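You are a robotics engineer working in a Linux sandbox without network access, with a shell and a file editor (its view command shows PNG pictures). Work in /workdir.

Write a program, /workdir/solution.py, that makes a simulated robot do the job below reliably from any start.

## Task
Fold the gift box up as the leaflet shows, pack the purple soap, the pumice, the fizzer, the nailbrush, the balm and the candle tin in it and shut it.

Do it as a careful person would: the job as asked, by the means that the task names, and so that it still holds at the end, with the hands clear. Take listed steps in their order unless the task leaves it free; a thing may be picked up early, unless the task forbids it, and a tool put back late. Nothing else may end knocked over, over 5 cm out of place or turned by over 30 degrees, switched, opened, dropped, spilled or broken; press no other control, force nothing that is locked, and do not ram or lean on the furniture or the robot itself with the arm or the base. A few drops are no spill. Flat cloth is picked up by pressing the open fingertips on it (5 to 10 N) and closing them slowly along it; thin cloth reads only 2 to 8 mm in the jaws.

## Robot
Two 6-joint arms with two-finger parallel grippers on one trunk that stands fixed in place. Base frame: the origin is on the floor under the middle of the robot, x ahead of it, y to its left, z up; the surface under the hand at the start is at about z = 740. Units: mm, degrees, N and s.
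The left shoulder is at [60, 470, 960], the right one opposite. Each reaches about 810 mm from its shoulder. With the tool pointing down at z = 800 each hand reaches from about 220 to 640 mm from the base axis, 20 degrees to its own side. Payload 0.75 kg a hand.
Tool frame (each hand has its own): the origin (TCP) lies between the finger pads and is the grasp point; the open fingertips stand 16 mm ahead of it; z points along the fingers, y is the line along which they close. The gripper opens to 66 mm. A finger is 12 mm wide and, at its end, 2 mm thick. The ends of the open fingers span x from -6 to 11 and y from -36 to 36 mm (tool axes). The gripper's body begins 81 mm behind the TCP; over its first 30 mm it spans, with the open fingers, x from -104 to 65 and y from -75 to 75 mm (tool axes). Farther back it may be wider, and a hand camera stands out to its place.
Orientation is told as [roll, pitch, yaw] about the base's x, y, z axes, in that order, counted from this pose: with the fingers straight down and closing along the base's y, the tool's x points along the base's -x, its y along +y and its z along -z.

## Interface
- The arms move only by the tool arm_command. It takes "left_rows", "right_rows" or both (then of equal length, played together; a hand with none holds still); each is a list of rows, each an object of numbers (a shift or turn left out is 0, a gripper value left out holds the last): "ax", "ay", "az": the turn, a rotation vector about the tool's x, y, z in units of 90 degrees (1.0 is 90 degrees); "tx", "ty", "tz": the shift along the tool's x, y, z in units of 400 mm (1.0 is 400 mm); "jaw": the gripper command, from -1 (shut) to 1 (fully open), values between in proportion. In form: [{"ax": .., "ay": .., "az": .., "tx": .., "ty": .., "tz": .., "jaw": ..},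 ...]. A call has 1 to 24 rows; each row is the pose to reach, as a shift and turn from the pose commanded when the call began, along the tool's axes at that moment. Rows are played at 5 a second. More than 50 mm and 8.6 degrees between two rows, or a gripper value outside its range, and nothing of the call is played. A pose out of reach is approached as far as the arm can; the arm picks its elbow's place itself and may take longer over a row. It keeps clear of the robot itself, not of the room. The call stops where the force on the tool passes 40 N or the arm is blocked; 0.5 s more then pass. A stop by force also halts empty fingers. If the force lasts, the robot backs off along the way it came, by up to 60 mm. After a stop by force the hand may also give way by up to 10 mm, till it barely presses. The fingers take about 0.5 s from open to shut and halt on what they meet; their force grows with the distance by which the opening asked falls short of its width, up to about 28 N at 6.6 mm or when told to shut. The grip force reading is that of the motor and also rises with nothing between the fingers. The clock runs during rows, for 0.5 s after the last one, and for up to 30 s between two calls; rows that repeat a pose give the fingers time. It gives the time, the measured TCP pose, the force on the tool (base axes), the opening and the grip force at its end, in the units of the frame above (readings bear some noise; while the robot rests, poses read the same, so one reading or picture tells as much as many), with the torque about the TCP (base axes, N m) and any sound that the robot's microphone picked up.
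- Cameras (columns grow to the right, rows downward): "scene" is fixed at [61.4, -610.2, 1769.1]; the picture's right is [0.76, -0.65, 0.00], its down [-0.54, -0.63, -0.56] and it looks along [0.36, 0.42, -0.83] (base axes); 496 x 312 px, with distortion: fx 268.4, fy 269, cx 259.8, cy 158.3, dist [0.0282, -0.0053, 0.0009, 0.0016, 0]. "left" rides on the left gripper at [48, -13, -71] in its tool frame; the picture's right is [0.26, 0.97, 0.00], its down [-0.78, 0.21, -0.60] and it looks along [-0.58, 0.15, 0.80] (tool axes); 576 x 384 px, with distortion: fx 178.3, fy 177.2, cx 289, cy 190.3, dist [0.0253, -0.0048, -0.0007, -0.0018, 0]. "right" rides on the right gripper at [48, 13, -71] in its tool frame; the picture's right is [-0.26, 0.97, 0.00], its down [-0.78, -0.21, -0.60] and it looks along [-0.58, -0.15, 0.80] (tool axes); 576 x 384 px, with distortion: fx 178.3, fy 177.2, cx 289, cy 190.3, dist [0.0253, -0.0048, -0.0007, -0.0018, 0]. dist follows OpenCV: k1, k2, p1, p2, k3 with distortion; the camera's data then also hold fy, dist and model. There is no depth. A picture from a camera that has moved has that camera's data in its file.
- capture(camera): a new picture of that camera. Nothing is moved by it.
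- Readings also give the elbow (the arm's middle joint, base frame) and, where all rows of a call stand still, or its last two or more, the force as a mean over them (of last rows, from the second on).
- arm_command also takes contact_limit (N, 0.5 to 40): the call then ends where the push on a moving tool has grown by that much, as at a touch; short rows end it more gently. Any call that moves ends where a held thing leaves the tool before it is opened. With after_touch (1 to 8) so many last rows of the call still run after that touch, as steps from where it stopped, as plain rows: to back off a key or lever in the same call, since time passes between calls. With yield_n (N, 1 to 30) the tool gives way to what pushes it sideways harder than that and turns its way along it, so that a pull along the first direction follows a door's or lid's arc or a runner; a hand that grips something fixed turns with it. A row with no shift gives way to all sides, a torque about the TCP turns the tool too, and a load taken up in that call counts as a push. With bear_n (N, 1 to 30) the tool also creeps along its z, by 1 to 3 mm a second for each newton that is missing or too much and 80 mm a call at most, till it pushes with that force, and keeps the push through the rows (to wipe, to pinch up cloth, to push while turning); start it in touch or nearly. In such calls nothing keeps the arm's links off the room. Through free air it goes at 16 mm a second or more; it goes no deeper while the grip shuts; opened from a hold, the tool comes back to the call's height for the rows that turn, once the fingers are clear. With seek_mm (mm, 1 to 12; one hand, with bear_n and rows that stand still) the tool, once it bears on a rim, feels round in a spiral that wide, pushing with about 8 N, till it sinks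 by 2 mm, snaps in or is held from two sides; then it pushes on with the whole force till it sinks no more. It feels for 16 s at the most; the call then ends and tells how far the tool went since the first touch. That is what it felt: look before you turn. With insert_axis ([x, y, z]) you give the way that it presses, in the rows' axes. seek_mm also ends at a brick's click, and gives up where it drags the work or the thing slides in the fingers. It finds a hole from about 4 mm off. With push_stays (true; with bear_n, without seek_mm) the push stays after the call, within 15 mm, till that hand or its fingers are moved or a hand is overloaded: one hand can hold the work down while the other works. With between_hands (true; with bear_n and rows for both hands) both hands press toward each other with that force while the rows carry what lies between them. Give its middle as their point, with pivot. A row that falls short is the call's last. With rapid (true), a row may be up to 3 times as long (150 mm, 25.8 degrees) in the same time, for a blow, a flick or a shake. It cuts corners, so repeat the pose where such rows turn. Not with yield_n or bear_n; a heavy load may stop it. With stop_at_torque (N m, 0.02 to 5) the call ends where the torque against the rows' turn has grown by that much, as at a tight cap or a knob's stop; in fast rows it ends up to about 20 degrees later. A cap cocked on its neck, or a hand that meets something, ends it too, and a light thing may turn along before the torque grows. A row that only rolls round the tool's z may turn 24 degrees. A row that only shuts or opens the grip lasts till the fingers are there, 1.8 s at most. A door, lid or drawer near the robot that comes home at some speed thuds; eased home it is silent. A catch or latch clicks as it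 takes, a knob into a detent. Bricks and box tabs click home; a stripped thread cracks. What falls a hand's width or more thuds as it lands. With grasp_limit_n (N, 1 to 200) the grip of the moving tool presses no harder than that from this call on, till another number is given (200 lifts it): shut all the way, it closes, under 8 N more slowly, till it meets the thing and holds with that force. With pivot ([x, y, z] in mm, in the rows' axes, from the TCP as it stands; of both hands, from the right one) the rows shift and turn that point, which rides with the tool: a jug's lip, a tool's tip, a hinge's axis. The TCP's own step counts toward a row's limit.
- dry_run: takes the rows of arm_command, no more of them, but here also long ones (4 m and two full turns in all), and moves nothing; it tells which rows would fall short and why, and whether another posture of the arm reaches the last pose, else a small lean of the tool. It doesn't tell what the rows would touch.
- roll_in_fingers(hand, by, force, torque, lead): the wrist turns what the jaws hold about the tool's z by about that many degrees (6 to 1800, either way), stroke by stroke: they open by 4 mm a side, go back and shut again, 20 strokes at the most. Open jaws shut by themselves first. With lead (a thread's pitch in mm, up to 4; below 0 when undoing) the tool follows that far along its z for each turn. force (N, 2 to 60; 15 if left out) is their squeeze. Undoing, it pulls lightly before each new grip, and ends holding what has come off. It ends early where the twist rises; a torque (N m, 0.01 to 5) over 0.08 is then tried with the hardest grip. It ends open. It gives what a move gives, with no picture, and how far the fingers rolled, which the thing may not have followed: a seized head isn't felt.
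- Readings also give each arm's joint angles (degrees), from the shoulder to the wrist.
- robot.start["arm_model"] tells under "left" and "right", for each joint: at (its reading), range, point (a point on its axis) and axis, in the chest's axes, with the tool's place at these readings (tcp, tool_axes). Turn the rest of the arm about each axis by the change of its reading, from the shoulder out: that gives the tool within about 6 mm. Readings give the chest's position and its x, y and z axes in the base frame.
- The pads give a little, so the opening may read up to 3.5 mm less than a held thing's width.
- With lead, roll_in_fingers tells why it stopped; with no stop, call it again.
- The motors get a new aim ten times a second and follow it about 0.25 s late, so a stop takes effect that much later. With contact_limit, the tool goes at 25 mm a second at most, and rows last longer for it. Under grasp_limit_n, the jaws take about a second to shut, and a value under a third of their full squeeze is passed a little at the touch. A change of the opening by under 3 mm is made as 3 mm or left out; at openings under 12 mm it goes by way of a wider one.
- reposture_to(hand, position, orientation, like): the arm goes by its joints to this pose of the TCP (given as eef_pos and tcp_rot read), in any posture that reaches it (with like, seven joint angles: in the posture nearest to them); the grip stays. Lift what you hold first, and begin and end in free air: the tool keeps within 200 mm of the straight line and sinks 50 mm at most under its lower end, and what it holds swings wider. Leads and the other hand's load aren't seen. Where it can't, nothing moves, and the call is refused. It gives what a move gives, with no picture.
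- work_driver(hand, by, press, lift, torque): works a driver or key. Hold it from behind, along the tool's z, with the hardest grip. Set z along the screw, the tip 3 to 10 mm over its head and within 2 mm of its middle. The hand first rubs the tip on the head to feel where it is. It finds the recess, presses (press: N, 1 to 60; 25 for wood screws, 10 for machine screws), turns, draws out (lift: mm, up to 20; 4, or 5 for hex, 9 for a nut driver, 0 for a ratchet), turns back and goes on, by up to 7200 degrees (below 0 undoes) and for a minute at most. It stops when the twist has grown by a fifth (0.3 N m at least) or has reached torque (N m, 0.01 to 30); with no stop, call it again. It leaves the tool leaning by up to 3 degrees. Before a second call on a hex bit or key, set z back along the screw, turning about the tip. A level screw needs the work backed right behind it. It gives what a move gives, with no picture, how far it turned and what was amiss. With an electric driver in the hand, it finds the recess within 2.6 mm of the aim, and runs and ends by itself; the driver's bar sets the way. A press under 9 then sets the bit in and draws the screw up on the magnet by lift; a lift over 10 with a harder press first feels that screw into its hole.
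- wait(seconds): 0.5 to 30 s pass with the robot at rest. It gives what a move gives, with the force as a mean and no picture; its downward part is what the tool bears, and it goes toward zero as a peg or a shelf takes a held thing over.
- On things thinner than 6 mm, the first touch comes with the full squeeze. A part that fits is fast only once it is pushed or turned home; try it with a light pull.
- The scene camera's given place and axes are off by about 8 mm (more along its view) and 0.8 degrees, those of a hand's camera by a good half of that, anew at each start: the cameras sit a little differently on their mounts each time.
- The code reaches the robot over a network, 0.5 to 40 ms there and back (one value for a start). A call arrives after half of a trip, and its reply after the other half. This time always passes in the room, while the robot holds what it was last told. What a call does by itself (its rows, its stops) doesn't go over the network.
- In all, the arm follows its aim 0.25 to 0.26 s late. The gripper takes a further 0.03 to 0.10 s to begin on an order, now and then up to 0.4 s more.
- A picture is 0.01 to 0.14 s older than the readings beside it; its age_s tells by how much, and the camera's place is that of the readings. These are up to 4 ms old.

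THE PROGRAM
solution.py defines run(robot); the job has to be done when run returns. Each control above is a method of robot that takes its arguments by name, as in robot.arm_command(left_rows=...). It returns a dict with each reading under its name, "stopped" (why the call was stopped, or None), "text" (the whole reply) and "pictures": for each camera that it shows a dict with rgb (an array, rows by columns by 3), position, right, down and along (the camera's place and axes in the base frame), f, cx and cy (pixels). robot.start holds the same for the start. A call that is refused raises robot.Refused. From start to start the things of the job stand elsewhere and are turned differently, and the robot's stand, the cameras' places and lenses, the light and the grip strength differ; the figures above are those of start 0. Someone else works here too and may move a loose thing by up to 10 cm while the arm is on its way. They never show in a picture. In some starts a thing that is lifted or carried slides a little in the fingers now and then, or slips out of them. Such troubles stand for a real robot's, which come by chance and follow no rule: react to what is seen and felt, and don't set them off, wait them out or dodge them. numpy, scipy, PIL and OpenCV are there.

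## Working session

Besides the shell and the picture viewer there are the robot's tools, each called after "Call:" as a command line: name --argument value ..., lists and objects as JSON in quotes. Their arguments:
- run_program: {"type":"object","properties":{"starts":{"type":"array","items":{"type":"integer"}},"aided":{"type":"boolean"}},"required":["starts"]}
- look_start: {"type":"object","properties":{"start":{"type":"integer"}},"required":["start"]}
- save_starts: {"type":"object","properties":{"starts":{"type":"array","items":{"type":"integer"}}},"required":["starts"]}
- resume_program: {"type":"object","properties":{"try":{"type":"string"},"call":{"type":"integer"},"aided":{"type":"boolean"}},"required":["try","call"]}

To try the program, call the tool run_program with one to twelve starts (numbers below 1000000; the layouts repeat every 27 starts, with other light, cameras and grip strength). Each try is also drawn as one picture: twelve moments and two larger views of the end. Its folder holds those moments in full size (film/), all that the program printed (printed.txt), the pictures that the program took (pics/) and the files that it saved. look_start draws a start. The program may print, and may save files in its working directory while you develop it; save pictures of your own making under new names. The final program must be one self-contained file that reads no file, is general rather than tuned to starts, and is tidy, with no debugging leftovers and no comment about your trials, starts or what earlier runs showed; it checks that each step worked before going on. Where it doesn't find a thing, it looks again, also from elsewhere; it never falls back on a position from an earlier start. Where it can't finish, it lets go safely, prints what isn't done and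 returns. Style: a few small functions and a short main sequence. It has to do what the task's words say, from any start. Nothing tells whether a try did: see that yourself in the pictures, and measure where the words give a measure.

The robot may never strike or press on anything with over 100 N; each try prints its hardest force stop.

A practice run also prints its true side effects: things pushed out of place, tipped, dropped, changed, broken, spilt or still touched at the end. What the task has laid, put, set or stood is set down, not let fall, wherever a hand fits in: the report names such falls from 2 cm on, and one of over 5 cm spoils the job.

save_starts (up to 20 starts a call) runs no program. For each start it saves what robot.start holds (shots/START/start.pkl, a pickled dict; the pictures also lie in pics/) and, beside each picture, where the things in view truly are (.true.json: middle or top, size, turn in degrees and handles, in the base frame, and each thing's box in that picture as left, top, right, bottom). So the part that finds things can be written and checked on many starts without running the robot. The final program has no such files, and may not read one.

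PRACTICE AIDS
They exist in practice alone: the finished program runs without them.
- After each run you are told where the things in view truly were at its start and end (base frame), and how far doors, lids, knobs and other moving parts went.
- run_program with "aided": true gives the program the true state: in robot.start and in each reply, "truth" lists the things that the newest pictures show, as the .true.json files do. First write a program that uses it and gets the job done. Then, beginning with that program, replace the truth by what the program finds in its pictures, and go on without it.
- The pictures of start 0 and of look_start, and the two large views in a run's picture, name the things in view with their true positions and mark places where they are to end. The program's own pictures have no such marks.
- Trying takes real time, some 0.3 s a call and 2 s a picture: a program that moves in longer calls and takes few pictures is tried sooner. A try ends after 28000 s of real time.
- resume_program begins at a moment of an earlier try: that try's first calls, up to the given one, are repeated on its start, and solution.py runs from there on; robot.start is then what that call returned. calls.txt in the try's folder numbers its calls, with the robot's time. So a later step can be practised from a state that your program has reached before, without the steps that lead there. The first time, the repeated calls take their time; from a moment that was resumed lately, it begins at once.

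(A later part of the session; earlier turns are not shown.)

```bash
cd /workdir; cat src/d_sight.py
```

```text
# ---------------------------------------------------------------- seeing

NAMES = list(PANELS)
HULLS = [ConvexHull(PANELS[name][3]).equations for name in NAMES]
HULLS = np.array([np.resize(hull, (max(map(len, HULLS)), 3)) for hull in HULLS])
FINGER_CORNERS = np.array([(8.4, 0.7, 16.2), (17.4, 21.6, -29.7), (-1.7, 0.3, 15.7), (-24.7, 6.5, -48.8)])
FINGER_HULL = np.array([*FINGER_CORNERS, (18, 5, -35), (22, 26, -35), (24, 27, -43), (18, 34, -56),
                        (18, 36, -70), (18, 5, -70), (-25, 6, -75)])


def lineage(name):
    return [name] + lineage(PANELS[name][0]) if name else []


def outline_points():
    """Points along the panels' outlines: the panel, the place, the way out of it, and whether the card is cut there."""
    rows = []
    for index, name in enumerate(NAMES):
        corners = np.array(PANELS[name][3], float)
        for a, b in zip(corners, np.roll(corners, 1, 0)):
            length, out = np.linalg.norm(b - a), unit(b - a)[::-1] * [1, -1]
            out *= np.sign(out @ (a - corners.mean(0)))
            for point in a + np.outer(np.arange(3, length - 2, 5), unit(b - a)):
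                joined = (HULLS @ [*(point + out), 1] < 0).all(1)
                rows.append([index, *point, 0, *out, 0, not np.delete(joined, index).any()])
    rows = np.array(rows)
    return rows[:, 0].astype(int), rows[:, 1:4], rows[:, 4:7], rows[:, 7] > 0


OUTLINE = outline_points()
CARRIES = np.array([[hinge in lineage(name) for hinge in NAMES[1:]] for name in NAMES])


def crossings(frames, eye, points):
    """How far from the eye toward each point the first card lies, as a share of the way; infinite if there is none."""
    start = np.einsum("nji,nj->ni", frames[:, :3, :3], eye - frames[:, :3, 3])[:, None]
    ways = (points - eye) @ frames[:, :3, :3]
    share = (CARD / 2 - start[..., 2]) / (ways[..., 2] + 1e-9)
    spots = start + share[..., None] * ways
    spots[..., 2] = 1
    return np.where((spots @ HULLS.transpose(0, 2, 1) < 0).all(2) & (share > 0), share, np.inf).min(0)


def sample(image, pixels):
    maps = np.float32(pixels).reshape(len(pixels), -1, 2)
    return cv2.remap(image, maps, None, cv2.INTER_LINEAR, borderMode=cv2.BORDER_REPLICATE).reshape(*pixels.shape[:-1], *image.shape[2:])


def hue_of(rgb):
    return np.log((rgb[..., ::2] + 4) / (rgb[..., 1:2] + 4))


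class Picture:
    """A hand camera's picture, with the joint angles that belong to it."""

    def __init__(self, rig, side):
        self.shot = rig.robot.capture(camera=side)["pictures"][side]
        self.arm = arm = rig.arms[side]
        self.q, self.width = ik(side, camera_pose(self.shot) @ inv(arm.seat)), arm.width
        self.rgb = cv2.GaussianBlur(np.float32(self.shot["rgb"]), (0, 0), 0.7)
        red, green, blue = cv2.split(self.rgb)
        self.pink = np.clip((red + blue - 2 * green) / (green + 60), -0.05, 0.5)
        self.linear_pink = (red + blue - 2 * green) / 200
        self.dark = -np.minimum(red, 130) / 200
        self.clear = np.pad(np.ones(np.subtract(red.shape, 6), np.float32), 3)
        for points in (*self.fingers(FINGER_HULL), tf(arm.now(), arm.load)):
            self.blank_out(points, 9)
        other = rig.arms[OTHER[side]]
        hand, elbow = tf(other.now(), hand_points(other.width)), chain(other.side, other.q)[1][2]
        forearm = np.concatenate([end + solid(-30, 30, -30, 30, -30, 30) for end in (elbow, tf(other.now(), (0, 0, -HAND)))])
        for points in (*np.split(hand, [len(GRIPPER_BODY), len(GRIPPER_BODY) + len(FINGER)]), forearm):
            self.blank_out(points, 13)

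    def camera(self):
        return self.arm.true_pose(self.q) @ self.arm.mount @ self.arm.seat

    def fingers(self, points):
        return [tf(self.arm.true_pose(self.q), (points + [0, self.width / 2, 0]) * [1, s, 1]) for s in (1, -1)]

    def project(self, points):
        """Pixels; whatever is far outside the view or behind it comes to lie just outside the picture."""
        local, shot = tf(inv(self.camera()), points), self.shot
        x, y = np.moveaxis(local[..., :2], -1, 0) / np.maximum(local[..., 2], np.hypot(local[..., 0], local[..., 1]) / 2.4)
        (k1, k2, p1, p2, _), r = shot["dist"], x * x + y * y
        gain = 1 + k1 * r + k2 * r * r
        return np.stack([shot["cx"] + shot["f"] * (x * gain + 2 * p1 * x * y + p2 * (r + 2 * x * x)),
                         shot["cy"] + shot["fy"] * (y * gain + 2 * p2 * x * y + p1 * (r + 2 * y * y))], -1)

    def blank_out(self, points, margin):
        ahead = points[tf(inv(self.camera()), points)[:, 2] > 5]
        if len(ahead) > 2:
            hull = cv2.convexHull(np.int32(self.project(ahead)))
            cv2.fillConvexPoly(self.clear, hull, 0)
            cv2.polylines(self.clear, [hull], True, 0, margin)

    def plan(self, image, grid):
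        """An image's values at points of the room, and whether they show."""
        pixels = self.project(grid)
        return sample(image, pixels), sample(self.clear, pixels)

    def likeness(self, hue, tolerance):
        """1 where the picture is not dark and has this hue; hues count from that of the card."""
        rgb = cv2.GaussianBlur(self.rgb, (0, 0), 0.8)
        away = np.linalg.norm(hue_of(rgb) - self.arm.card_hue - hue, axis=2)
        return np.float32(np.clip((tolerance - away) / 0.04 + 0.5, 0, 1) * (rgb.max(2) > 55))

    def box_edges(self, box):
        """Where pink should end: points, the way along the edge, a step off the pink, weights, and the panels."""
        index, flat, out, cut = OUTLINE
        frames, eye = np.array([box.panel(name) for name in NAMES]), self.camera()[:3, 3]
        R = frames[index, :3, :3]
        middle, out = np.einsum("nij,nj->ni", R, flat + [0, 0, CARD / 2]) + frames[index, :3, 3], np.einsum("nij,nj->ni", R, out)
        keep = (sample(self.clear, self.project(middle)) > 0.9) & (middle[:, 0] > 200)
        index, cut, middle, out, normal = index[keep], cut[keep], middle[keep], out[keep], R[keep, :, 2]
        sight, tangent = unit(eye - middle), np.cross(normal, out)
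        facing, banded = (sight * normal).sum(1), (sight * out).sum(1)
        face = normal * np.sign(facing)[:, None] * CARD / 2
        off = unit(np.cross(tangent, sight))
        off *= np.sign((off * out).sum(1))[:, None]
        distance = np.linalg.norm(eye - middle, axis=1)
        probes = np.concatenate([middle + face, middle - face, middle + 0.7 * off, middle + 5 * off])
        near, far, beside, behind = np.split(crossings(frames, eye, probes), 4)
        seen, alone = near > 1 - 2 / distance, np.isinf(beside) & np.isinf(behind)
        band = cut & seen & ~alone & (behind > 1 + 6 / distance) & (banded * CARD * self.shot["f"] > 1.2 * distance)
        first, second = seen & (abs(facing) > 0.15) & (alone | band), band & (far > 1 - 6 / distance)
        weight = np.where(cut, 1, 0.4) * np.clip(self.shot["f"] / distance * np.sqrt(1 - (sight * tangent).sum(1) ** 2), 0, 1)
        return [np.concatenate([a[first], b[second]]) for a, b in (
            (middle + face, middle - face), (tangent, tangent), (off, -off), (weight, weight), (index, index))]

    def finger_edges(self):
        """Where the dark fingers should end, in the same form."""
        rows = []
        for a, b, c, d in self.fingers(FINGER_CORNERS):
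            for start, end, inside, count in ((a, b, d, 12), (c, d, b, 14), (a, c, d, 3)):
                tangent = unit(end - start)
                off = start - inside - tangent * (tangent @ (start - inside))
                rows += [(start + (end - start) * f, tangent, unit(off), 1, -1) for f in np.linspace(0.15, 0.75, count)]
        return [np.array(column) for column in zip(*rows)]


def step_in(image, pixels, normals, reach):
    """How far along each normal the picture drops most steeply, and by how much."""
    steps = np.arange(-reach - 1.5, reach + 1.6, 0.5)
    profile = sample(image, pixels[:, None] + normals[:, None] * steps[:, None])
    drop, steps = profile[:, :-4] - profile[:, 4:], steps[2:-2]
    best = (drop * (1 - 0.4 * (steps / reach) ** 2))[:, 1:-1].argmax(1) + 1
    a, b, c = (drop[np.arange(len(best)), best + k] for k in (-1, 0, 1))
    return steps[best] + np.clip(0.25 * (a - c) / np.minimum(a - 2 * b + c, -1e-6), -0.5, 0.5), b


# One guess at the state: its covariance, how well it has explained the pictures so far, and how well the last one.
Rival = namedtuple("Rival", "x cover tally good baffled", defaults=(0, False, False))


class Belief:
    """A Kalman filter over all that pictures tell: each arm's errors, the box's place and its creases.

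    An arm has 24 numbers: joint offsets, their change with weight, their scatter from posture to posture, the camera's seat.
    """

    ARM, PLACE, ANGLES = {"left": 0, "right": 24}, 48, 51
    ARM_DOUBT = np.array([1.5, 1, 1, 2.5, 1.5, 2.5, 0.01, 0.1, 0.2, 0.4, 0.5, 0.01,
                          0.12, 0.1, 0.15, 0.3, 0.25, 0.3, 4, 3, 4.5, 0.45, 0.45, 0.45])

    def __init__(self, rig, box):
        self.rig, self.box = rig, box
        self.x = np.zeros(self.ANGLES + len(NAMES) - 1)
        self.cover = np.diag(np.r_[self.ARM_DOUBT, self.ARM_DOUBT, 25, 25, 5, np.full(len(NAMES) - 1, 0.1)] ** 2)
        self.rivals, self.random = [Rival(self.x, self.cover)], np.random.default_rng(0)

    def apply(self, x):
        self.x = x
        for side, arm in self.rig.arms.items():
            offset, flex, scatter, mount = x[self.ARM[side]:][:24].reshape(4, 6)
            arm.offset, arm.flex = offset + scatter, FLEX + flex
            arm.mount = twist(np.r_[mount[:3] + arm.seat[:3, 3], mount[3:]]) @ pose(p=-arm.seat[:3, 3])
        self.box.place = on_table(*x[self.PLACE:self.ANGLES])
        self.box.angle.update(zip(NAMES[1:], x[self.ANGLES:]))

    def loosen(self, drift, creases, guesses=({},)):
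        """Take over what the box is now thought to be like, with fresh doubt about its place and about these creases."""
        angles = [creases.get(name, 0.4 * (abs(self.box.angle[name]) > 5)) for name in NAMES[1:]]
        cover = self.cover + np.diag(np.r_[np.zeros(self.PLACE), drift, drift, 0.3 * drift, angles] ** 2)
        common = np.r_[self.x[:self.PLACE], self.box.place[:2, 3], self.box.yaw()]
        self.rivals = [Rival(np.r_[common, [guess.get(name, self.box.angle[name]) for name in NAMES[1:]]], cover) for guess in guesses]
        self.x, self.cover = self.rivals[0].x, cover

    def is_sure(self, creases):
        """Whether the place and these creases are known well, with no close rival that says otherwise."""
        doubt, index = np.sqrt(np.diag(self.cover)), [self.ANGLES + NAMES.index(name) - 1 for name in creases]
        dissent = np.max([abs(rival.x - self.x) for rival in self.rivals if rival.tally > self.rivals[0].tally - 12], 0)
        return doubt[self.PLACE:self.ANGLES].max() < 5 and (doubt[index] < 2).all() and (dissent[index] < 10).all()

    def linearise(self, picture, points, tangent, off, weight, panel):
        """The edges' pixels and normals, and how the pixels move with each number of the state."""
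        def turn(point, axis):
            return np.radians(np.concatenate([np.cross(point, axis), axis], -1))

        arm, eye, screws = picture.arm, picture.camera()[:3, 3], np.zeros((len(self.x), 6))
        tool, pivots, axes = chain(arm.side, picture.q + arm.offset)
        joints, first, tool_axes = turn(pivots, axes), self.ARM[arm.side], tool[:3, :3].T
        screws[first:first + 24] = -np.concatenate([joints, joints * gravity(arm.side, picture.q)[:, None], joints,
                                                    np.c_[tool_axes, np.zeros((3, 3))], turn(eye, tool_axes)])
        creases = np.array([self.box.crease(name) for name in NAMES[1:]])
        screws[self.PLACE:] = [*np.eye(6)[:2], turn(self.box.place[:3, 3], [0, 0, 1]), *turn(creases[:, :3, 3], -creases[:, :3, 1])]
        moves = np.c_[np.ones((len(points), self.ANGLES)), CARRIES[panel]]
        moves[panel < 0] = np.isin(np.arange(len(self.x)), first + np.arange(18, 24))
        pixels, *shifted = picture.project(points + np.r_[[ZERO], 0.1 * np.eye(3)][:, None])
        slope = np.moveaxis(shifted - pixels, 0, 2) * 10
        normals = unit(np.einsum("nij,nj->ni", slope, tangent))[:, ::-1] * [1, -1]
        normals *= np.sign(np.einsum("ni,nij,nj->n", normals, slope, off))[:, None]
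        return pixels, normals, np.concatenate([slope, np.cross(points[:, None], slope)], 2) @ screws.T * moves[:, None]

    def scatter(self, picture, image, edges):
        """Try many states out of what is thought possible, ever closer round the best, and go to the best of all."""
        pixels, normals, slope = self.linearise(picture, *edges)
        root, best = np.linalg.cholesky(self.cover), np.zeros((1, len(self.x)))
        for spread, gap in ((1.3, 14), (0.5, 8), (0.25, 4), (0.1, 2)):
            tried = np.r_[best, np.resize(best, (600, len(self.x))) + spread * self.random.normal(size=(600, len(self.x))) @ root.T]
            moved = pixels + (tried @ slope.reshape(-1, len(self.x)).T).reshape(len(tried), -1, 2)
            contrast = np.clip(sample(image, moved - gap * normals) - sample(image, moved + gap * normals), -0.25, 0.25)
            best = tried[np.argsort(-contrast @ edges[3])[:12]]
        self.apply(self.x + best[0])

    def settle(self, picture, images, find_edges, prior):
        """Draw the model's edges onto those in the picture; gives the length found and missed, and the new precision."""
        base = np.linalg.inv(self.cover)
        for reach in (9, 5, 3, 3):
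            edges = find_edges()
            if len(edges[0]) < 8:
                return 0, 1, base
            pixels, normals, slope = self.linearise(picture, *edges)
            shift, drop = step_in(images[reach < 4], pixels, normals, reach)
            J, change = np.einsum("ni,nik->nk", normals, slope), np.zeros(len(self.x))
            for scale in (0.8, 0.5, 0.35):
                miss = shift - J @ change
                weight = edges[3] * (drop > 0.07) / (1 + (miss / (scale * reach)) ** 2) ** 2 / (1 + reach / 6) ** 2
                precision = base + J.T @ (J * weight[:, None])
                change = np.linalg.solve(precision, J.T @ (weight * shift) - base @ (self.x - prior))
            self.apply(self.x + change)
        near = np.clip(1.6 * picture.shot["f"] / np.linalg.norm(edges[0] - picture.camera()[:3, 3], axis=1), 1.2, 3)
        shown = [(drop > 0.07) & (abs(shift - J @ change) < near) for shift, drop in (step_in(image, pixels, normals, 3) for image in images)]
        found = edges[3] @ np.any(shown, 0)
        return found, edges[3].sum() - found, precision

    def update(self, rival, picture, fingers, start):
        """What a picture makes of a rival; the search for the box sets out from `start`."""
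        images = [picture.dark] * 2 if fingers else [picture.pink, picture.linear_pink]
        find_edges = picture.finger_edges if fingers else lambda: picture.box_edges(self.box)
        prior, self.cover, results = rival.x.copy(), rival.cover.copy(), []
        scatter = self.ARM[picture.arm.side] + np.arange(12, 18)
        prior[scatter] = self.cover[scatter] = self.cover[:, scatter] = 0
        self.cover[scatter, scatter] = self.ARM_DOUBT[12:18] ** 2
        for search in (False, True):
            self.apply(np.r_[start[:self.ANGLES], prior[self.ANGLES:]])
            edges = find_edges()
            if search and len(edges[0]) > 8:
                self.scatter(picture, images[0], edges)
            found, missed, precision = self.settle(picture, images, find_edges, prior)
            surprise = (self.x - prior) @ np.linalg.solve(self.cover, self.x - prior)
            good = found > max(15, 2 * missed)
            state = (self.x, np.linalg.inv((precision + precision.T) / 2)) if good else (prior, self.cover)
            results.append(Rival(*state, rival.tally + found - missed - surprise / 2, good, missed > max(30, found)))
            self.last = getattr(self, "last", []) + [(round(results[-1].tally), round(found), round(missed))]
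            if missed < 0.1 * found:
                break
        return max(results, key=lambda r: r.tally)

    def fit(self, picture, fingers=False):
        """Take a picture in and go by the rival that is best so far; tells whether the box showed as modelled."""
        start = self.x
        for _ in range(min(2, len(self.rivals))):
            self.last = []
            results = sorted((self.update(rival, picture, fingers, start) for rival in self.rivals), key=lambda r: -r.tally)
            start = results[0].x
        if results[0].good:
            self.rivals = [rival for rival in results if rival.tally > results[0].tally - 60]
        self.apply(self.rivals[0].x)
        self.cover, self.baffled = self.rivals[0].cover, results[0].baffled
        return results[0].good


def block(length, width, middle=0):
    return np.array([(middle + x * length / 2, y * width / 2, 0) for x, y in ((1, 1), (1, -1), (-1, -1), (-1, 1))])


def disc(width):
    return np.array([rz(a)[:, 0] * width / 2 for a in range(0, 360, 15)])


# A thing to pack: its outline and height; the patches that have about its hue, and how far down its sides that goes.
Item = namedtuple("Item", "outline height patches hue tolerance depth")
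ITEMS = {
    "pumice": Item(block(66, 42), 21, [block(65, 41)], (-0.27, -0.10), 0.11, 15),
    "purple soap": Item(block(62, 44), 20, [block(17, 44, -22.5), block(17, 44, 22.5)], (-0.08, 0.32), 0.21, 13),
    "balm": Item(disc(40), 19, [disc(40)], (-0.27, -0.10), 0.11, 3),
    "nailbrush": Item(block(72, 30), 23, [block(66, 26)], (-0.22, -0.28), 0.11, 7),
    "candle tin": Item(disc(50), 19, [disc(49)], (-0.15, -0.59), 0.13, 3),
    "fizzer": Item(disc(44), 19, [disc(45)], (-0.57, 0.15), 0.19, 13),
}
WOOD = (0.01, -0.34)


def is_round(name):
    return len(ITEMS[name].outline) > 4


def grid(low, high, cell, height=0):
    axes = np.arange(low[0], high[0], float(cell)), np.arange(low[1], high[1], float(cell)), [TABLE + height]
    return np.stack(np.meshgrid(*axes, indexing="ij"), -1)[:, :, 0]


def stencil(shapes, cell, reach):
    """Convex shapes drawn round the middle of a square of a plan's cells."""
    half = int(reach / cell)
    image = np.zeros((2 * half + 1, 2 * half + 1), np.float32)
    for points in shapes:
        cv2.fillConvexPoly(image, cv2.convexHull(np.int32(16 * (half + points[:, 1::-1] / cell))), 1, shift=4)
    return image


def best_match(plan, points, stencils):
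    """The best score of the stencils, given by their turn, anywhere on a plan, and that place."""
    best = []
    for yaw, image in stencils.items():
        fits = cv2.filter2D(np.float32(plan), -1, image, borderType=cv2.BORDER_CONSTANT)
        best.append((fits.max(), on_table(*points[np.unravel_index(fits.argmax(), fits.shape)][:2], yaw)))
    return max(best, key=lambda b: b[0])


def find_box(pictures, box):
    """The place of the box, folded as it is, on a plan of all the pink seen."""
    points, plan = grid((-100, -700), (1000, 700), 5), 0
    for picture in pictures:
        pink, clear = picture.plan(picture.pink, points)
        plan = plan + clear * np.clip((pink - np.percentile(pink[clear > 0.9], 10) - 0.2) * 10, -1, 1)
    shapes = box.altered(place=np.eye(4)).corners()
    return best_match(np.clip(plan, -1, 1), points, {
        yaw: stencil([shape @ rz(-yaw) for shape in shapes], 5, 400) for yaw in range(0, 360, 4)})[1]


def find_item(picture, name, table):
    """How well a thing shows in a picture, up to 1, and its place."""
    item, eye = ITEMS[name], picture.camera()[:3, 3]
    image, yaws, slant = picture.likeness(item.hue, item.tolerance), range(0, 180, 15), ZERO
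    points = grid((190, -620), (830, 620), 4, item.height)
    for cell in (4, 1):
        stencils = {}
        for yaw in [0] if is_round(name) else yaws:
            tops = [patch @ rz(-yaw) for patch in item.patches]
            inside = stencil([np.r_[top, top + item.depth * slant] for top in tops], cell, 64)
            ring = cv2.dilate(inside, np.ones((3, 3)), iterations=int(8 / cell)) - inside
            stencils[yaw] = inside / inside.sum() - 1.6 * ring / ring.sum()
        like, clear = picture.plan(image, points)
        clear *= (np.linalg.norm(points - eye, axis=2) < 1.7 * (eye - points)[..., 2]) & (table.gap(points) > 0)
        score, place = best_match(like * clear + 0.3 * (1 - clear), points, stencils)
        centre, yaw = place[:3, 3] + [0, 0, item.height], heading(place[:3, 0])
        points, yaws = grid(centre - 70, centre + 70, 1, item.height), yaw + np.arange(-21, 22, 3)
        slant = (eye - centre) / (eye - centre)[2]
    return score, place


class Table:
    """A map of where the table is bare, and of how far each spot is from the leaflet: the large thing behind the box."""

    CELL, CORNER = 8, (150, -620)

    def __init__(self, pictures, box):
        points, bare, seen = grid(self.CORNER, (850, 620), self.CELL), 0, 0
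        for picture in pictures:
            wood, clear = picture.plan(picture.likeness(WOOD, 0.15), points)
            bare, seen = bare + wood * clear, seen + clear
        self.bare = np.float32(bare > 0.3 * seen)
        covered = np.uint8((self.bare == 0) & (points[..., 0] > 540) & (abs(points[..., 1]) < 480))
        for shape in box.corners():
            cv2.fillConvexPoly(covered, np.int32(self.cells(shape) + 0.5), 0)
        leaflet = cv2.morphologyEx(covered, cv2.MORPH_OPEN, np.ones((13, 13)))
        self.gaps = np.minimum(cv2.distanceTransform(1 - leaflet, cv2.DIST_L2, 5) * self.CELL, 120)

    def cells(self, points):
        return (points[..., :2] - self.CORNER)[..., ::-1] / self.CELL

    def is_bare(self, point):
        return sample(self.bare, self.cells(point[None]))[0] > 0.5

    def gap(self, points):
        """How near points come to the leaflet, which leans back."""
        return sample(self.gaps, self.cells(points - (points[..., 2:] - TABLE) * [0.3, 0, 0]))
```

```bash
cd /workdir; cat src/e_look.py
```

```text
# ---------------------------------------------------------------- looking

# A view: the spot looked at (its y toward the hand's own side), the hand's tilt, swing and roll, and its distance.
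WIDE_VIEWS = [((400, 250), 0, 0, 55, 230), ((260, 400), 0, 0, 0, 230), ((450, 420), 0, 0, -5, 230),
              ((620, 300), 25, 0, 10, 245), ((350, 520), 0, 0, 120, 230), ((620, 200), 25, 0, 165, 230)]
LOW_VIEWS = [((300, 130), 0, 0, -35, 150), ((400, 70), 25, -20, 60, 230), ((420, 170), 25, 50, 10, 170), ((400, 170), 10, 0, 130, 170)]


def viewing(side, spot, tilt, swing, roll, distance):
    s = -SIGN[side]
    point = np.array([spot[0], spot[1] * s, TABLE])
    R = rz(heading(point - shoulder(side)) + swing * s) @ ry(-tilt) @ DOWN @ rz(roll * s)
    return pose(R, point - distance * R[:, 2])


class Job:
    """The robot, and all that it knows of the box and the things."""

    def __init__(self, robot):
        self.rig, self.box = Rig(robot), Box(on_table(0, 0, 0))
        self.belief = Belief(self.rig, self.box)
        self.items, self.halves, self.creases, self.guesses, self.wary = {}, {}, [], [{}], True

    def pictures(self, views):
        """Take both hands from view to view, for as long as pictures are wanted."""
        for view in views:
            self.rig.travel(jaw=dict.fromkeys(SIGN, OPEN), **{side: viewing(side, *view) for side in SIGN})
            self.rig.wait(0.5)
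            for side in SIGN:
                yield Picture(self.rig, side)

    def look_about(self, views):
        """Pictures from where the hands have worked, then from these views and, if the box is low, from above it."""
        low = LOW_VIEWS if self.rig.ceiling < 130 else []
        yield from [Picture(self.rig, side) for side, arm in self.rig.arms.items() if abs(arm.aim[:3] - PARKED).max() > 1]
        yield from self.pictures(low[:1] + views + low[1:])

    def survey(self):
        """Learn how the cameras sit from the hands' own fingers; then find the box, the leaflet and the things."""
        for picture in self.pictures(WIDE_VIEWS[2:0:-1]):
            self.belief.fit(picture, fingers=True)
        pictures = list(self.pictures(WIDE_VIEWS[1:] + WIDE_VIEWS[:1] + LOW_VIEWS))
        if not self.locate_box(pictures[::-1]):
            raise Trouble("the box is not to be seen")
        card = tf(self.box.place, solid(-75, 75, -180, 340, CARD, CARD))
        for arm in self.rig.arms.values():
            plans = [picture.plan(picture.rgb, card) for picture in pictures if picture.arm is arm]
            arm.card_hue = np.median(np.concatenate([hue_of(rgb[clear > 0.9]) for rgb, clear in plans]), 0)
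        self.rig.table = Table(pictures, self.box)
        for name in ITEMS:
            self.spot(name, pictures)

    def locate_box(self, pictures):
        self.box.place = find_box(pictures, self.box)
        self.belief.loosen(25, {}, self.guesses)
        return sum(self.belief.fit(picture) for picture in pictures) > 1

    def expect(self, creases, *outcomes):
        """Note which creases the next moves work on, and how they may come out besides as they are."""
        self.creases, self.guesses = creases, [{}] + [dict(zip(creases, angles)) for angles in outcomes]

    def know(self, angles):
        """Note creases whose angles are known from what the fingers felt."""
        self.box.angle.update(angles)
        self.expect([])

    def check(self, side):
        """Look once more from close by; a box that is not where it was calls for a new plan."""
        self.belief.loosen(4, dict.fromkeys(self.creases[:1], 2))
        self.belief.fit(Picture(self.rig, side))
        if self.belief.baffled and self.wary:
            self.wary = False
            raise Trouble("the box does not lie as it did")

    def review(self):
        """Look at the box after work on it until all is sure: from where the hands are, then from elsewhere."""
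        self.rig.rise()
        bent = {name: 2 for name in NAMES if abs(self.box.angle[name]) > 5}
        self.belief.loosen(14, {**bent, **dict.fromkeys(self.creases, 9)}, self.guesses)
        pictures, seen = [], False
        for picture in self.look_about(WIDE_VIEWS[:2]):
            pictures.append(picture)
            seen |= self.belief.fit(picture)
            if seen and self.belief.is_sure(self.creases[:1]):
                break
        if not (seen or self.locate_box(pictures[::-1])):
            raise Trouble("the box is not to be seen")
        self.rig.ceiling = max(110, max(corners[:, 2].max() for corners in self.box.corners()) - TABLE + 40)
        self.expect([])

    def spot(self, name, pictures, least=0.55):
        """Note where a thing shows best, looking no further once it shows clearly; tells whether it shows."""
        others, best = [place[:2, 3] for other, place in self.items.items() if other != name], least
        for picture in pictures:
            score, place = find_item(picture, name, self.rig.table)
            note("spot", name, score, place)
            if score > best and all(np.linalg.norm(place[:2, 3] - other) > 20 for other in others):
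                best, self.items[name] = score, place
            if best > 0.76:
                break
        return best > least

    def seek(self, name):
        self.rig.rise()
        if not self.spot(name, self.look_about(WIDE_VIEWS[1:] + WIDE_VIEWS[:1])):
            raise Trouble("the %s is not to be seen" % name)
```

```bash
cd /workdir; cat src/b_arm.py; cat src/a_geometry.py
```

```text
# ---------------------------------------------------------------- the arms

SIGN = {"left": -1, "right": 1}
OTHER = {"left": "right", "right": "left"}
UPPER_ARM, FOREARM, HAND = np.array([59.55, 0, 300]), 300.0, 199.75
LOW, HIGH = np.array([-173, -102, 22, -173, -103, -173]), np.array([173, 69, 176, 173, 124, 173])
STIFFNESS = np.array([1.1, 4.2, 4.3, 1.0, 3.5, 0.6])        # N m a degree
SAG = np.array([0, 0.14, 0.11, 0.3, 0.3, 0])                # degrees a N m of weight
PLAY = np.array([0.1, 0.05, 0.2, 0.18, 0.22, 0.12])         # degrees lost to friction
PLAY_LOADED = np.array([0, 0.09, 0.06, 0, 0, 0])            # more of it for each N m
FLEX = np.array([0, 0, 0.3, -0.3, -0.2, 0])                 # degrees a N m that the motors do not see
PARKED = np.array([12, -14, 108])                           # shoulder and elbow, out of the way
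OPEN = 66.0


def shoulder(side):
    return np.array([60, -470.0 * SIGN[side], 960])


def chain(side, q):
    """The tool's pose, and a point on each joint's axis with that axis."""
    s, root = SIGN[side], shoulder(side)
    R1 = rz(s * q[0])
    elbow = root + R1 @ ry(q[1]) @ UPPER_ARM
    R3 = R1 @ ry(q[1] + q[2])
    wrist = elbow + R3[:, 2] * FOREARM
    R4 = R3 @ rz(s * q[3])
    R6 = R4 @ ry(q[4]) @ rz(s * q[5])
    axes = [[0, 0, s], R1[:, 1], R1[:, 1], s * R3[:, 2], R4[:, 1], s * R6[:, 2]]
    return pose(R6, wrist + R6[:, 2] * HAND), np.array([root, root, elbow, wrist, wrist, wrist]), np.array(axes)


def fk(side, q):
    return chain(side, q)[0]


def ik(side, T):
    """Joint angles with the elbow up; an arm that is too short comes out stretched."""
    s, w = SIGN[side], T[:3, 3] - T[:3, 2] * HAND - shoulder(side)
    upper, kink = np.linalg.norm(UPPER_ARM), heading(UPPER_ARM[[2, 0]])
    d = min(np.linalg.norm(w), upper + FOREARM - 1e-6)
    rise = np.degrees(np.arccos((upper ** 2 + d ** 2 - FOREARM ** 2) / (2 * upper * d)))
    q1 = heading([w[2], np.hypot(w[0], w[1])]) - rise - kink
    q2 = 180 + kink - np.degrees(np.arccos((upper ** 2 + FOREARM ** 2 - d ** 2) / (2 * upper * FOREARM)))
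    M = (rz(heading(w)) @ ry(q1 + q2)).T @ T[:3, :3]
    q4 = np.degrees(np.arccos(np.clip(M[2, 2], -1, 1)))
    return np.array([s * heading(w), q1, q2, s * heading(M[:2, 2]), q4, s * heading([-M[2, 0], M[2, 1]])])


def gravity(side, q):
    """The torque of the arm's own weight in each joint."""
    T, points, axes = chain(side, q)
    masses = [(2, 0.8, (points[1] + 2 * points[2]) / 3), (3, 0.75, (points[2] + points[3]) / 2),
              (6, 1.0, points[3] + 95 * T[:3, 2] - 15 * T[:3, 0])]
    torque = np.zeros(6)
    for n, mass, centre in masses:
        d = centre - points[:n]
        torque[:n] += mass * 9.81e-3 * (axes[:n, 1] * d[:, 0] - axes[:n, 0] * d[:, 1])
    return torque


def fingertip(finger=0, width=0.0):
    """The end of the +y or -y finger, or the point between the two, in the tool's frame."""
    return np.array([3.4, finger * (width / 2 + 0.5), 16])


def tool_at(point, R, tip=fingertip()):
    return pose(R, np.asarray(point, float) - R @ tip)


def solid(*corners):
    grids = [np.linspace(a, b, int((b - a) / 14) + 2) for a, b in zip(corners[::2], corners[1::2])]
    return np.array(list(itertools.product(*grids)))


GRIPPER_BODY = np.concatenate([solid(-22, 22, -75, 75, -94, -74), solid(-33, 33, -75, 75, -99, -94),
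                               solid(-113, -38, -23, 23, -128, -100), solid(22, 64, -25, 25, -92, -66),
                               solid(-32, 32, -30, 30, -225, -130)[::2]])
FINGER = np.concatenate([solid(-2, 8, 0, 2, 14, 16), solid(-14, 18, 3, 13, -12, -11), solid(-26, 27, 6, 25, -60, -38)])


def hand_points(width):
    finger = FINGER + [0, width / 2, 0]
    return np.concatenate([GRIPPER_BODY, finger, finger * [1, -1, 1]])


class Trouble(Exception):
    """A step could not be carried through."""


class NoRoom(Trouble):
    """No hand can do a step where its object now lies."""


class Arm:
    """One soft arm: what it reads, what it was told, and how that differs from where it is."""

    def __init__(self, side):
        self.side = side
        self.offset, self.flex, self.mount = np.zeros(6), FLEX, np.eye(4)
        self.way = np.zeros(6)
        self.jaw, self.load = OPEN, np.zeros((0, 3))

    def resting(self):
        """The command that holds the arm where it is: about what the robot puts in force at a stop."""
        return fk(self.side, self.q - SAG * gravity(self.side, self.q))

    def rebase(self):
        self.told, self.adrift = self.resting(), True
        self.aim, self.bias, self.way = self.q, np.zeros(6), np.zeros(6)

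    def true_pose(self, q):
        return fk(self.side, q + self.offset + self.flex * gravity(self.side, q))

    def now(self):
        return self.true_pose(self.q)

    def goal(self):
        return self.true_pose(self.aim)

    def lag(self):
        """How far the hand stays above its goal: a few mm mean that it rests on something."""
        return (self.now() - self.goal())[2, 3]

    def joints_for(self, T):
        q = ik(self.side, T)
        return q - self.offset - self.flex * gravity(self.side, q)

    def reaches(self, T):
        q = self.joints_for(T)
        return (q > LOW).all() and (q < HIGH).all()

    def solve(self, T):
        if not self.reaches(T):
            raise NoRoom("out of the %s arm's reach" % self.side)
        return self.joints_for(T)

    def compliance(self, q, tip):
        """How far each joint gives for a force that the tip exerts."""
        T, points, axes = chain(self.side, q)
        return np.cross(axes, (tf(T, tip) - points) / 1e3) / STIFFNESS[:, None]

    def pressing(self, T, force):
        """Where the hand would go, were nothing there, when told to press at this pose."""
        q = ik(self.side, T)
        return fk(self.side, q + self.compliance(q, fingertip()) @ force)

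    def line(self, stations, step=12, tip=fingertip()):
        """Rows (joint angles and their lead) along straight lines through poses or (pose, force) pairs."""
        A, lead, rows = self.goal(), self.bias, []
        for station in stations:
            B, force = station if isinstance(station, tuple) else (station, ZERO)
            new_lead = self.compliance(self.solve(B), tip) @ force
            d = untwist(inv(A) @ B)
            n = int(max(np.linalg.norm(d[:3]) / step, np.linalg.norm(d[3:]) / 4, abs(new_lead - lead).max() / 1.2)) + 1
            rows += [np.r_[self.solve(between(A, B, k / n)), lead + (new_lead - lead) * k / n] for k in range(1, n + 1)]
            A, lead = B, new_lead
        return rows

    def swing(self, postures):
        """Rows that lead by the joints through these postures."""
        rows = []
        for a, b in zip([self.aim] + postures, postures):
            qs = np.linspace(a, b, 40)
            poses = [fk(self.side, q) for q in qs]
            steps = np.array([untwist(inv(A) @ B) for A, B in zip(poses, poses[1:])])
            pace = np.maximum(np.linalg.norm(steps[:, :3], axis=1) / 42, np.linalg.norm(steps[:, 3:], axis=1) / 7.4)
            time = np.r_[0, np.cumsum(pace + 1e-9)]
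            for t in np.linspace(0, time[-1], int(time[-1] + 0.99) + 1)[1:]:
                rows.append(np.r_[a + (b - a) * np.interp(t, time, np.linspace(0, 1, 40)), np.zeros(6)])
        return rows

    def command(self):
        weight = gravity(self.side, self.aim)
        return fk(self.side, self.aim + self.bias - SAG * weight + self.way * (PLAY + PLAY_LOADED * abs(weight)))

    def commands(self, rows):
        """The poses to order so that the arm, sagging and sticking as it does, follows the rows."""
        poses, pace = [], 0
        for row in rows:
            change = np.where(abs(row[:6] - self.aim) > 0.01, row[:6] - self.aim, row[6:] - self.bias)
            way = np.where(abs(change) > 0.01, np.sign(change), self.way)
            turning = (way != self.way)[1:3]
            poses += poses[-1:] * 2 * int((turning & (pace > 0.3)).any())
            self.way, pace = way, abs(change[1:3])
            if turning.any():
                poses.append(self.command())
            self.aim, self.bias = row[:6], row[6:]
            poses.append(self.command())
        return poses or [self.told]


def camera_pose(shot):
    return pose(np.array([shot["right"], shot["down"], shot["along"]]).T, shot["position"])


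class Rig:
    """The two arms."""

    def __init__(self, robot):
        self.robot = robot
        self.arms = {side: Arm(side) for side in SIGN}
        self.table, self.ceiling, self.clicks = None, 110, 0
        self.read(robot.start)
        for side, arm in self.arms.items():
            arm.rebase()
            arm.seat = inv(arm.measured) @ camera_pose(robot.start["pictures"][side])

    def read(self, reply):
        for side, arm in self.arms.items():
            R = Rotation.from_euler("xyz", reply[side + "_tcp_rot"], degrees=True).as_matrix() @ DOWN
            arm.measured = pose(R, reply[side + "_eef_pos"])
            q = np.delete(reply[side + "_joint angles"], 2)
            arm.q = q + np.clip(ik(side, arm.measured) - q, -0.2, 0.2)
            arm.width, arm.squeeze = reply[side + "_width"], reply[side + "_finger_force"]
            if arm.width < 10:
                arm.load = arm.load[:0]
        self.clicks += sum(heard.count("click") for heard in re.findall("heard:.*", reply.get("text", "")))
        self.reply = reply

    def order(self, control, **arguments):
        """Use one of the robot's controls; gives why it was refused or stopped, if it was."""
        try:
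            self.read(control(**arguments))
        except self.robot.Refused as refusal:
            return "refused: %s" % refusal
        return self.reply["stopped"]

    def jump(self, side, q):
        """Order a posture outright, instead of by rows."""
        arm = self.arms[side]
        before, arm.aim = arm.aim, q
        T = arm.command()
        turn = Rotation.from_matrix(T[:3, :3] @ DOWN).as_euler("xyz", degrees=True)
        if self.order(self.robot.reposture_to, hand=side, position=T[:3, 3].tolist(), orientation=turn.tolist(), like=np.insert(q, 2, 0).tolist()):
            arm.aim = before
        else:
            arm.told, arm.adrift = T, False

    def anchor(self):
        """Rows count from the commanded pose, which no reading tells: where that is in doubt, name it anew, in free air."""
        for side, arm in self.arms.items():
            if arm.adrift or np.linalg.norm((arm.now() - arm.goal())[:3, 3]) > 5:
                self.jump(side, arm.aim)

    def move(self, jaw=None, limit=None, **paths):
        """Play the rows of one arm or of both together; a list of jaw widths is spread over the rows."""
        orders = {side: self.arms[side].commands(rows) for side, rows in paths.items()}
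        first, count = 0, max(map(len, orders.values()))
        loaded = [arm for arm in self.arms.values() if len(arm.load)]
        while first < count:
            call = {"grasp_limit_n": limit} if limit else {}
            for side, poses in orders.items():
                arm, rows = self.arms[side], []
                widths = np.atleast_1d((jaw or {}).get(side, arm.jaw))
                for k in range(first, min(first + 24, count)):
                    T = poses[min(k, len(poses) - 1)]
                    step = untwist(inv(arm.told) @ T) / np.repeat([400, 90], 3)
                    arm.jaw = float(np.interp(k + 1, np.linspace(0, count, len(widths)), widths))
                    rows.append(dict(zip(("tx", "ty", "tz", "ax", "ay", "az"), step.tolist()), jaw=arm.jaw / 33 - 1))
                arm.told, call[side + "_rows"] = T, rows
            stop = self.order(self.robot.arm_command, **call) or ("a move fell short" if "short" in self.reply["text"] else "")
            slip = re.search(r"row (\d+).*held thing left", stop)
            if stop and not (slip and all(len(arm.load) for arm in loaded)):
                for arm in self.arms.values():
                    arm.rebase()
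                raise (NoRoom if "fell short" in stop else Trouble)(stop)
            first += int(slip[1]) if slip else 24
            for side, arm in self.arms.items() if slip else ():
                note("slip", side)
                arm.told, arm.adrift, count = arm.resting(), True, max(count, first + 1)
                orders.setdefault(side, [arm.command()])

    def follow(self, side, stations, step=12, tip=fingertip(), jaw=None, limit=None):
        self.move(jaw=None if jaw is None else {side: jaw}, limit=limit,
                  **{side: self.arms[side].line(stations, step, tip)})

    def land(self, side, T, tip, press, jaw=None):
        """Come down on the card and press; gives how much higher than thought it lies."""
        self.follow(side, [raised(T, 10), T, (T, down(10))], 12, tip, jaw, limit=200)
        level = np.clip(tf(self.arms[side].now(), tip)[2] - tf(T, tip)[2], -6, 6)
        self.follow(side, [(raised(T, level), down(press)) if press else raised(T, level + 1)], 12, tip)
        return level

    def put_down(self, side):
        """Lower what the hand carries till it rests on something, and let go of it."""
        arm = self.arms[side]
        height, T, arm.load = tf(arm.goal(), arm.load)[:, 2].min() - TABLE, arm.goal(), arm.load[:0]
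        for left in np.r_[np.arange(height - 12, 6, -9), 3, -4]:
            self.follow(side, [raised(T, left - height)], 6)
            if arm.lag() > 4:
                break
        note("set", side, left, "short %.1f w %.1f" % (arm.lag(), arm.width))
        rest = raised(arm.goal(), max(0, arm.lag() - 1))
        self.follow(side, [rest] * 4, jaw=[min(OPEN, arm.width + 9)])
        self.follow(side, [raised(rest, 25)], 8)

    def wait(self, seconds):
        self.read(self.robot.wait(seconds=seconds))

    def rise(self, jaw=None):
        """Lift the hands that are low straight up, side by side, till the fingertips are over the box."""
        lifts = {side: TABLE + self.ceiling - tf(arm.goal(), fingertip())[2] for side, arm in self.arms.items()}
        paths = {}
        for side, arm in self.arms.items():
            T = arm.goal()
            fit = [h for h in np.linspace(0, max(lifts.values()), 6) if arm.reaches(raised(T, h))]
            if lifts[side] > 5 and fit:
                paths[side] = arm.line([raised(T, min(10, max(fit))), raised(T, max(fit))], 35)
        if paths:
            self.move(jaw=jaw, **paths)

    def free(self):
        """After a mishap: put down what is carried, open up, and back each low hand out, the way it points or otherwise."""
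        for side, arm in sorted(self.arms.items(), key=lambda item: -item[1].width):
            if arm.goal()[2, 3] > TABLE + self.ceiling + 30 and not len(arm.load):
                continue
            for way in (lambda T: T @ pose(p=(0, 0, -60)), lambda T: raised(T, 60), lambda T: pose(p=(-20, -50 * SIGN[side], 30)) @ T):
                try:
                    if len(arm.load):
                        self.put_down(side)
                    else:
                        self.follow(side, [raised(arm.goal(), 3)] * 4, jaw=[OPEN if arm.width > 1 else 0])
                    self.follow(side, [way(arm.goal())], 15)
                    break
                except Trouble:
                    note("free", side, sys.exc_info()[1])
                    continue
            else:
                self.jump(side, arm.joints_for(raised(arm.goal(), 60)))

    def is_clear(self, paths):
        """Whether two hands can follow these rows without coming lower or nearer to anything than they must."""
        swept = []
        for side, rows in paths.items():
            arm = self.arms[side]
            points = np.array([tf(arm.true_pose(row[:6]), hand_points(OPEN)[::2]) for row in [arm.aim, *rows]])
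            room = np.minimum(points[..., 2].min(1) - TABLE - self.ceiling, self.gap(points).min(1) - 40)
            if room.min() < min(0, room[0], room[-1]) - 6:
                return False
            swept.append(points.reshape(-1, 3))
        return np.isinf(cKDTree(swept[0]).query(swept[1], distance_upper_bound=60)[0]).all()

    def gap(self, points):
        return self.table.gap(points) if self.table else np.full(points.shape[:-1], 100)

    def travel(self, jaw=None, **goals):
        """Bring hands to poses in free air, if need be by way of their own sides; a hand with no goal is parked."""
        self.rise()
        self.anchor()
        ends = {side: arm.solve(goals[side]) if side in goals else np.r_[PARKED, arm.aim[3:]] for side, arm in self.arms.items()}
        if not self.is_clear({side: arm.swing([ends[side]]) for side, arm in self.arms.items()}):
            self.move(**{side: arm.swing([np.r_[PARKED, arm.aim[3:]], np.r_[PARKED, ends[side][3:]]])
                         for side, arm in self.arms.items()})
        self.move(jaw=jaw, limit=200, **{side: arm.swing([ends[side]]) for side, arm in self.arms.items()})
        self.anchor()


# ---------------------------------------------------------------- choosing postures


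def natural_turns(side, point, tilts=(0, 12, 24, 36)):
    """Ways to point the fingers at a spot from above, each with what it costs."""
    az = heading(np.asarray(point) - shoulder(side))
    return [(rz(az + swing) @ ry(-tilt) @ DOWN @ rz(roll), 0.2 * tilt) for tilt in tilts
            for swing in ((-30, 0, 30, 60 * SIGN[side]) if tilt else (0,)) for roll in range(-165, 180, 30)]


def straddling(az, lean=0, tilt=0, flip=1):
    """Fingers down and closing along that heading; the hand leans that way, and the `flip` finger is behind."""
    return rz(az + 90) @ rx(lean) @ ry(-tilt) @ DOWN @ rz(0 if flip > 0 else 180)


def slack(rig, side, poses, width, floor):
    """About how many mm are left, on a way through poses, to the joints' ends, the robot's body, the leaflet and a floor."""
    arm, room, last = rig.arms[side], 30, None
    for T in poses:
        room = min(room, 603 - np.linalg.norm(T[:3, 3] - T[:3, 2] * HAND - shoulder(side)))
        if room < 0:
            break
        q, body = ik(side, T) - arm.offset, tf(T, GRIPPER_BODY)
        hand = tf(fk(side, q), hand_points(width))
        room = min(room, 3 * (HIGH - 1 - q).min(), 3 * (q - LOW - 1)[[3, 5]].min(), 2 * (q[4] - 10),
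                   np.maximum(hand[:, 0] - 181, hand[:, 2] - 840).min(), body[:, 2].min() - TABLE - floor,
                   rig.gap(body).min() - 10, 30 if last is None else 170 - abs(q - last).max())
        last = q
    return room


def ranked(rig, side, options):
    """The options (poses, cost, jaw width, floor, result) that the hand can take, the roomiest first."""
    rated = [(slack(rig, side, poses, width, floor), cost, poses, width, result) for poses, cost, width, floor, result in options]
    return sorted((r for r in rated if r[0] > 3), key=lambda r: r[1] - r[0])


def choose(rig, options):
    """The hand and the result of the roomiest option; `options` lists them for a hand."""
    best = [(r[0] - r[1], side, r[4]) for side in SIGN for r in ranked(rig, side, options(side))[:1]]
    if not best:
        raise NoRoom("no hand gets there")
    note("score", [(round(b[0]), b[1]) for b in best])
    return max(best, key=lambda b: b[0])[1:]


def choose_pair(rig, work, hold):
    """The working hand and the results of one option for each hand that keep well apart."""
    best = (-np.inf, -1)
    for side in SIGN:
        lists = [[(room, cost, np.concatenate([tf(T, hand_points(width)) for T in poses]), result)
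                  for room, cost, poses, width, result in ranked(rig, hand, options(hand))]
                 for hand, options in ((side, work), (OTHER[side], hold))]
        for start in lists[0][:12:3] if lists[1] else []:
            picks = [start, None]
            for k in (1, 0, 1):
                room, cost, points, _ = picks[1 - k]
                tree = cKDTree(points)
                gaps = [tree.query(r[2], distance_upper_bound=52)[0].min() - 22 for r in lists[k]]
                scores = [min(gap, room, r[0]) + 0.3 * (min(gap, 30) + room + r[0]) - cost - r[1] - 99 * (gap < 0)
                          for gap, r in zip(gaps, lists[k])]
                picks[k] = lists[k][int(np.argmax(scores))]
            best = max(best, (max(scores), gaps[int(np.argmax(scores))], side, picks), key=lambda b: b[0])
    if best[1] < 0:
        raise NoRoom("the two hands find no room")
    note("%s gap %.0f room %.0f %.0f" % (best[2], best[1], best[3][0][0], best[3][1][0]))
    return best[2], best[3][0][3], best[3][1][3]
"""Fold up a mailer box, pack six things in it and shut it.

The hand cameras keep a model of the box and of the arms' errors up to date. Every step is planned on that model,
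with whichever hand has the most room, and is repeated until the pictures show it done.
"""
import itertools
import re
from collections import namedtuple

import cv2
import numpy as np
from scipy.spatial import ConvexHull, cKDTree
from scipy.spatial.transform import Rotation

# ---------------------------------------------------------------- geometry

TABLE = 740.0
DOWN = np.diag([-1.0, 1.0, -1.0])
ZERO = np.zeros(3)


def rx(a):
    c, s = np.cos(np.radians(a)), np.sin(np.radians(a))
    return np.array([[1, 0, 0], [0, c, -s], [0, s, c]])


def ry(a):
    c, s = np.cos(np.radians(a)), np.sin(np.radians(a))
    return np.array([[c, 0, s], [0, 1, 0], [-s, 0, c]])


def rz(a):
    c, s = np.cos(np.radians(a)), np.sin(np.radians(a))
    return np.array([[c, -s, 0], [s, c, 0], [0, 0, 1]])


def pose(R=np.eye(3), p=ZERO):
    T = np.eye(4)
    T[:3, :3], T[:3, 3] = R, p
    return T


def on_table(x, y, yaw):
    return pose(rz(yaw), (x, y, TABLE))


def inv(T):
    return pose(T[:3, :3].T, -T[:3, :3].T @ T[:3, 3])


def tf(T, points):
    return np.asarray(points, float) @ T[:3, :3].T + T[:3, 3]


def twist(x):
    return pose(Rotation.from_rotvec(x[3:6], degrees=True).as_matrix(), x[:3])


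def untwist(T):
    return np.r_[T[:3, 3], Rotation.from_matrix(T[:3, :3]).as_rotvec(degrees=True)]


def between(A, B, f):
    return pose((A @ twist(untwist(inv(A) @ B) * f))[:3, :3], A[:3, 3] + (B[:3, 3] - A[:3, 3]) * f)


def raised(T, height):
    return pose(p=(0, 0, height)) @ T


def heading(v):
    return np.degrees(np.arctan2(v[1], v[0]))


def wrapped(angle, period=360):
    return (angle + period / 2) % period - period / 2


def unit(v):
    return v / (np.linalg.norm(v, axis=-1, keepdims=True) + 1e-9)


def down(force):
    return np.array([0, 0, -float(force)])
```

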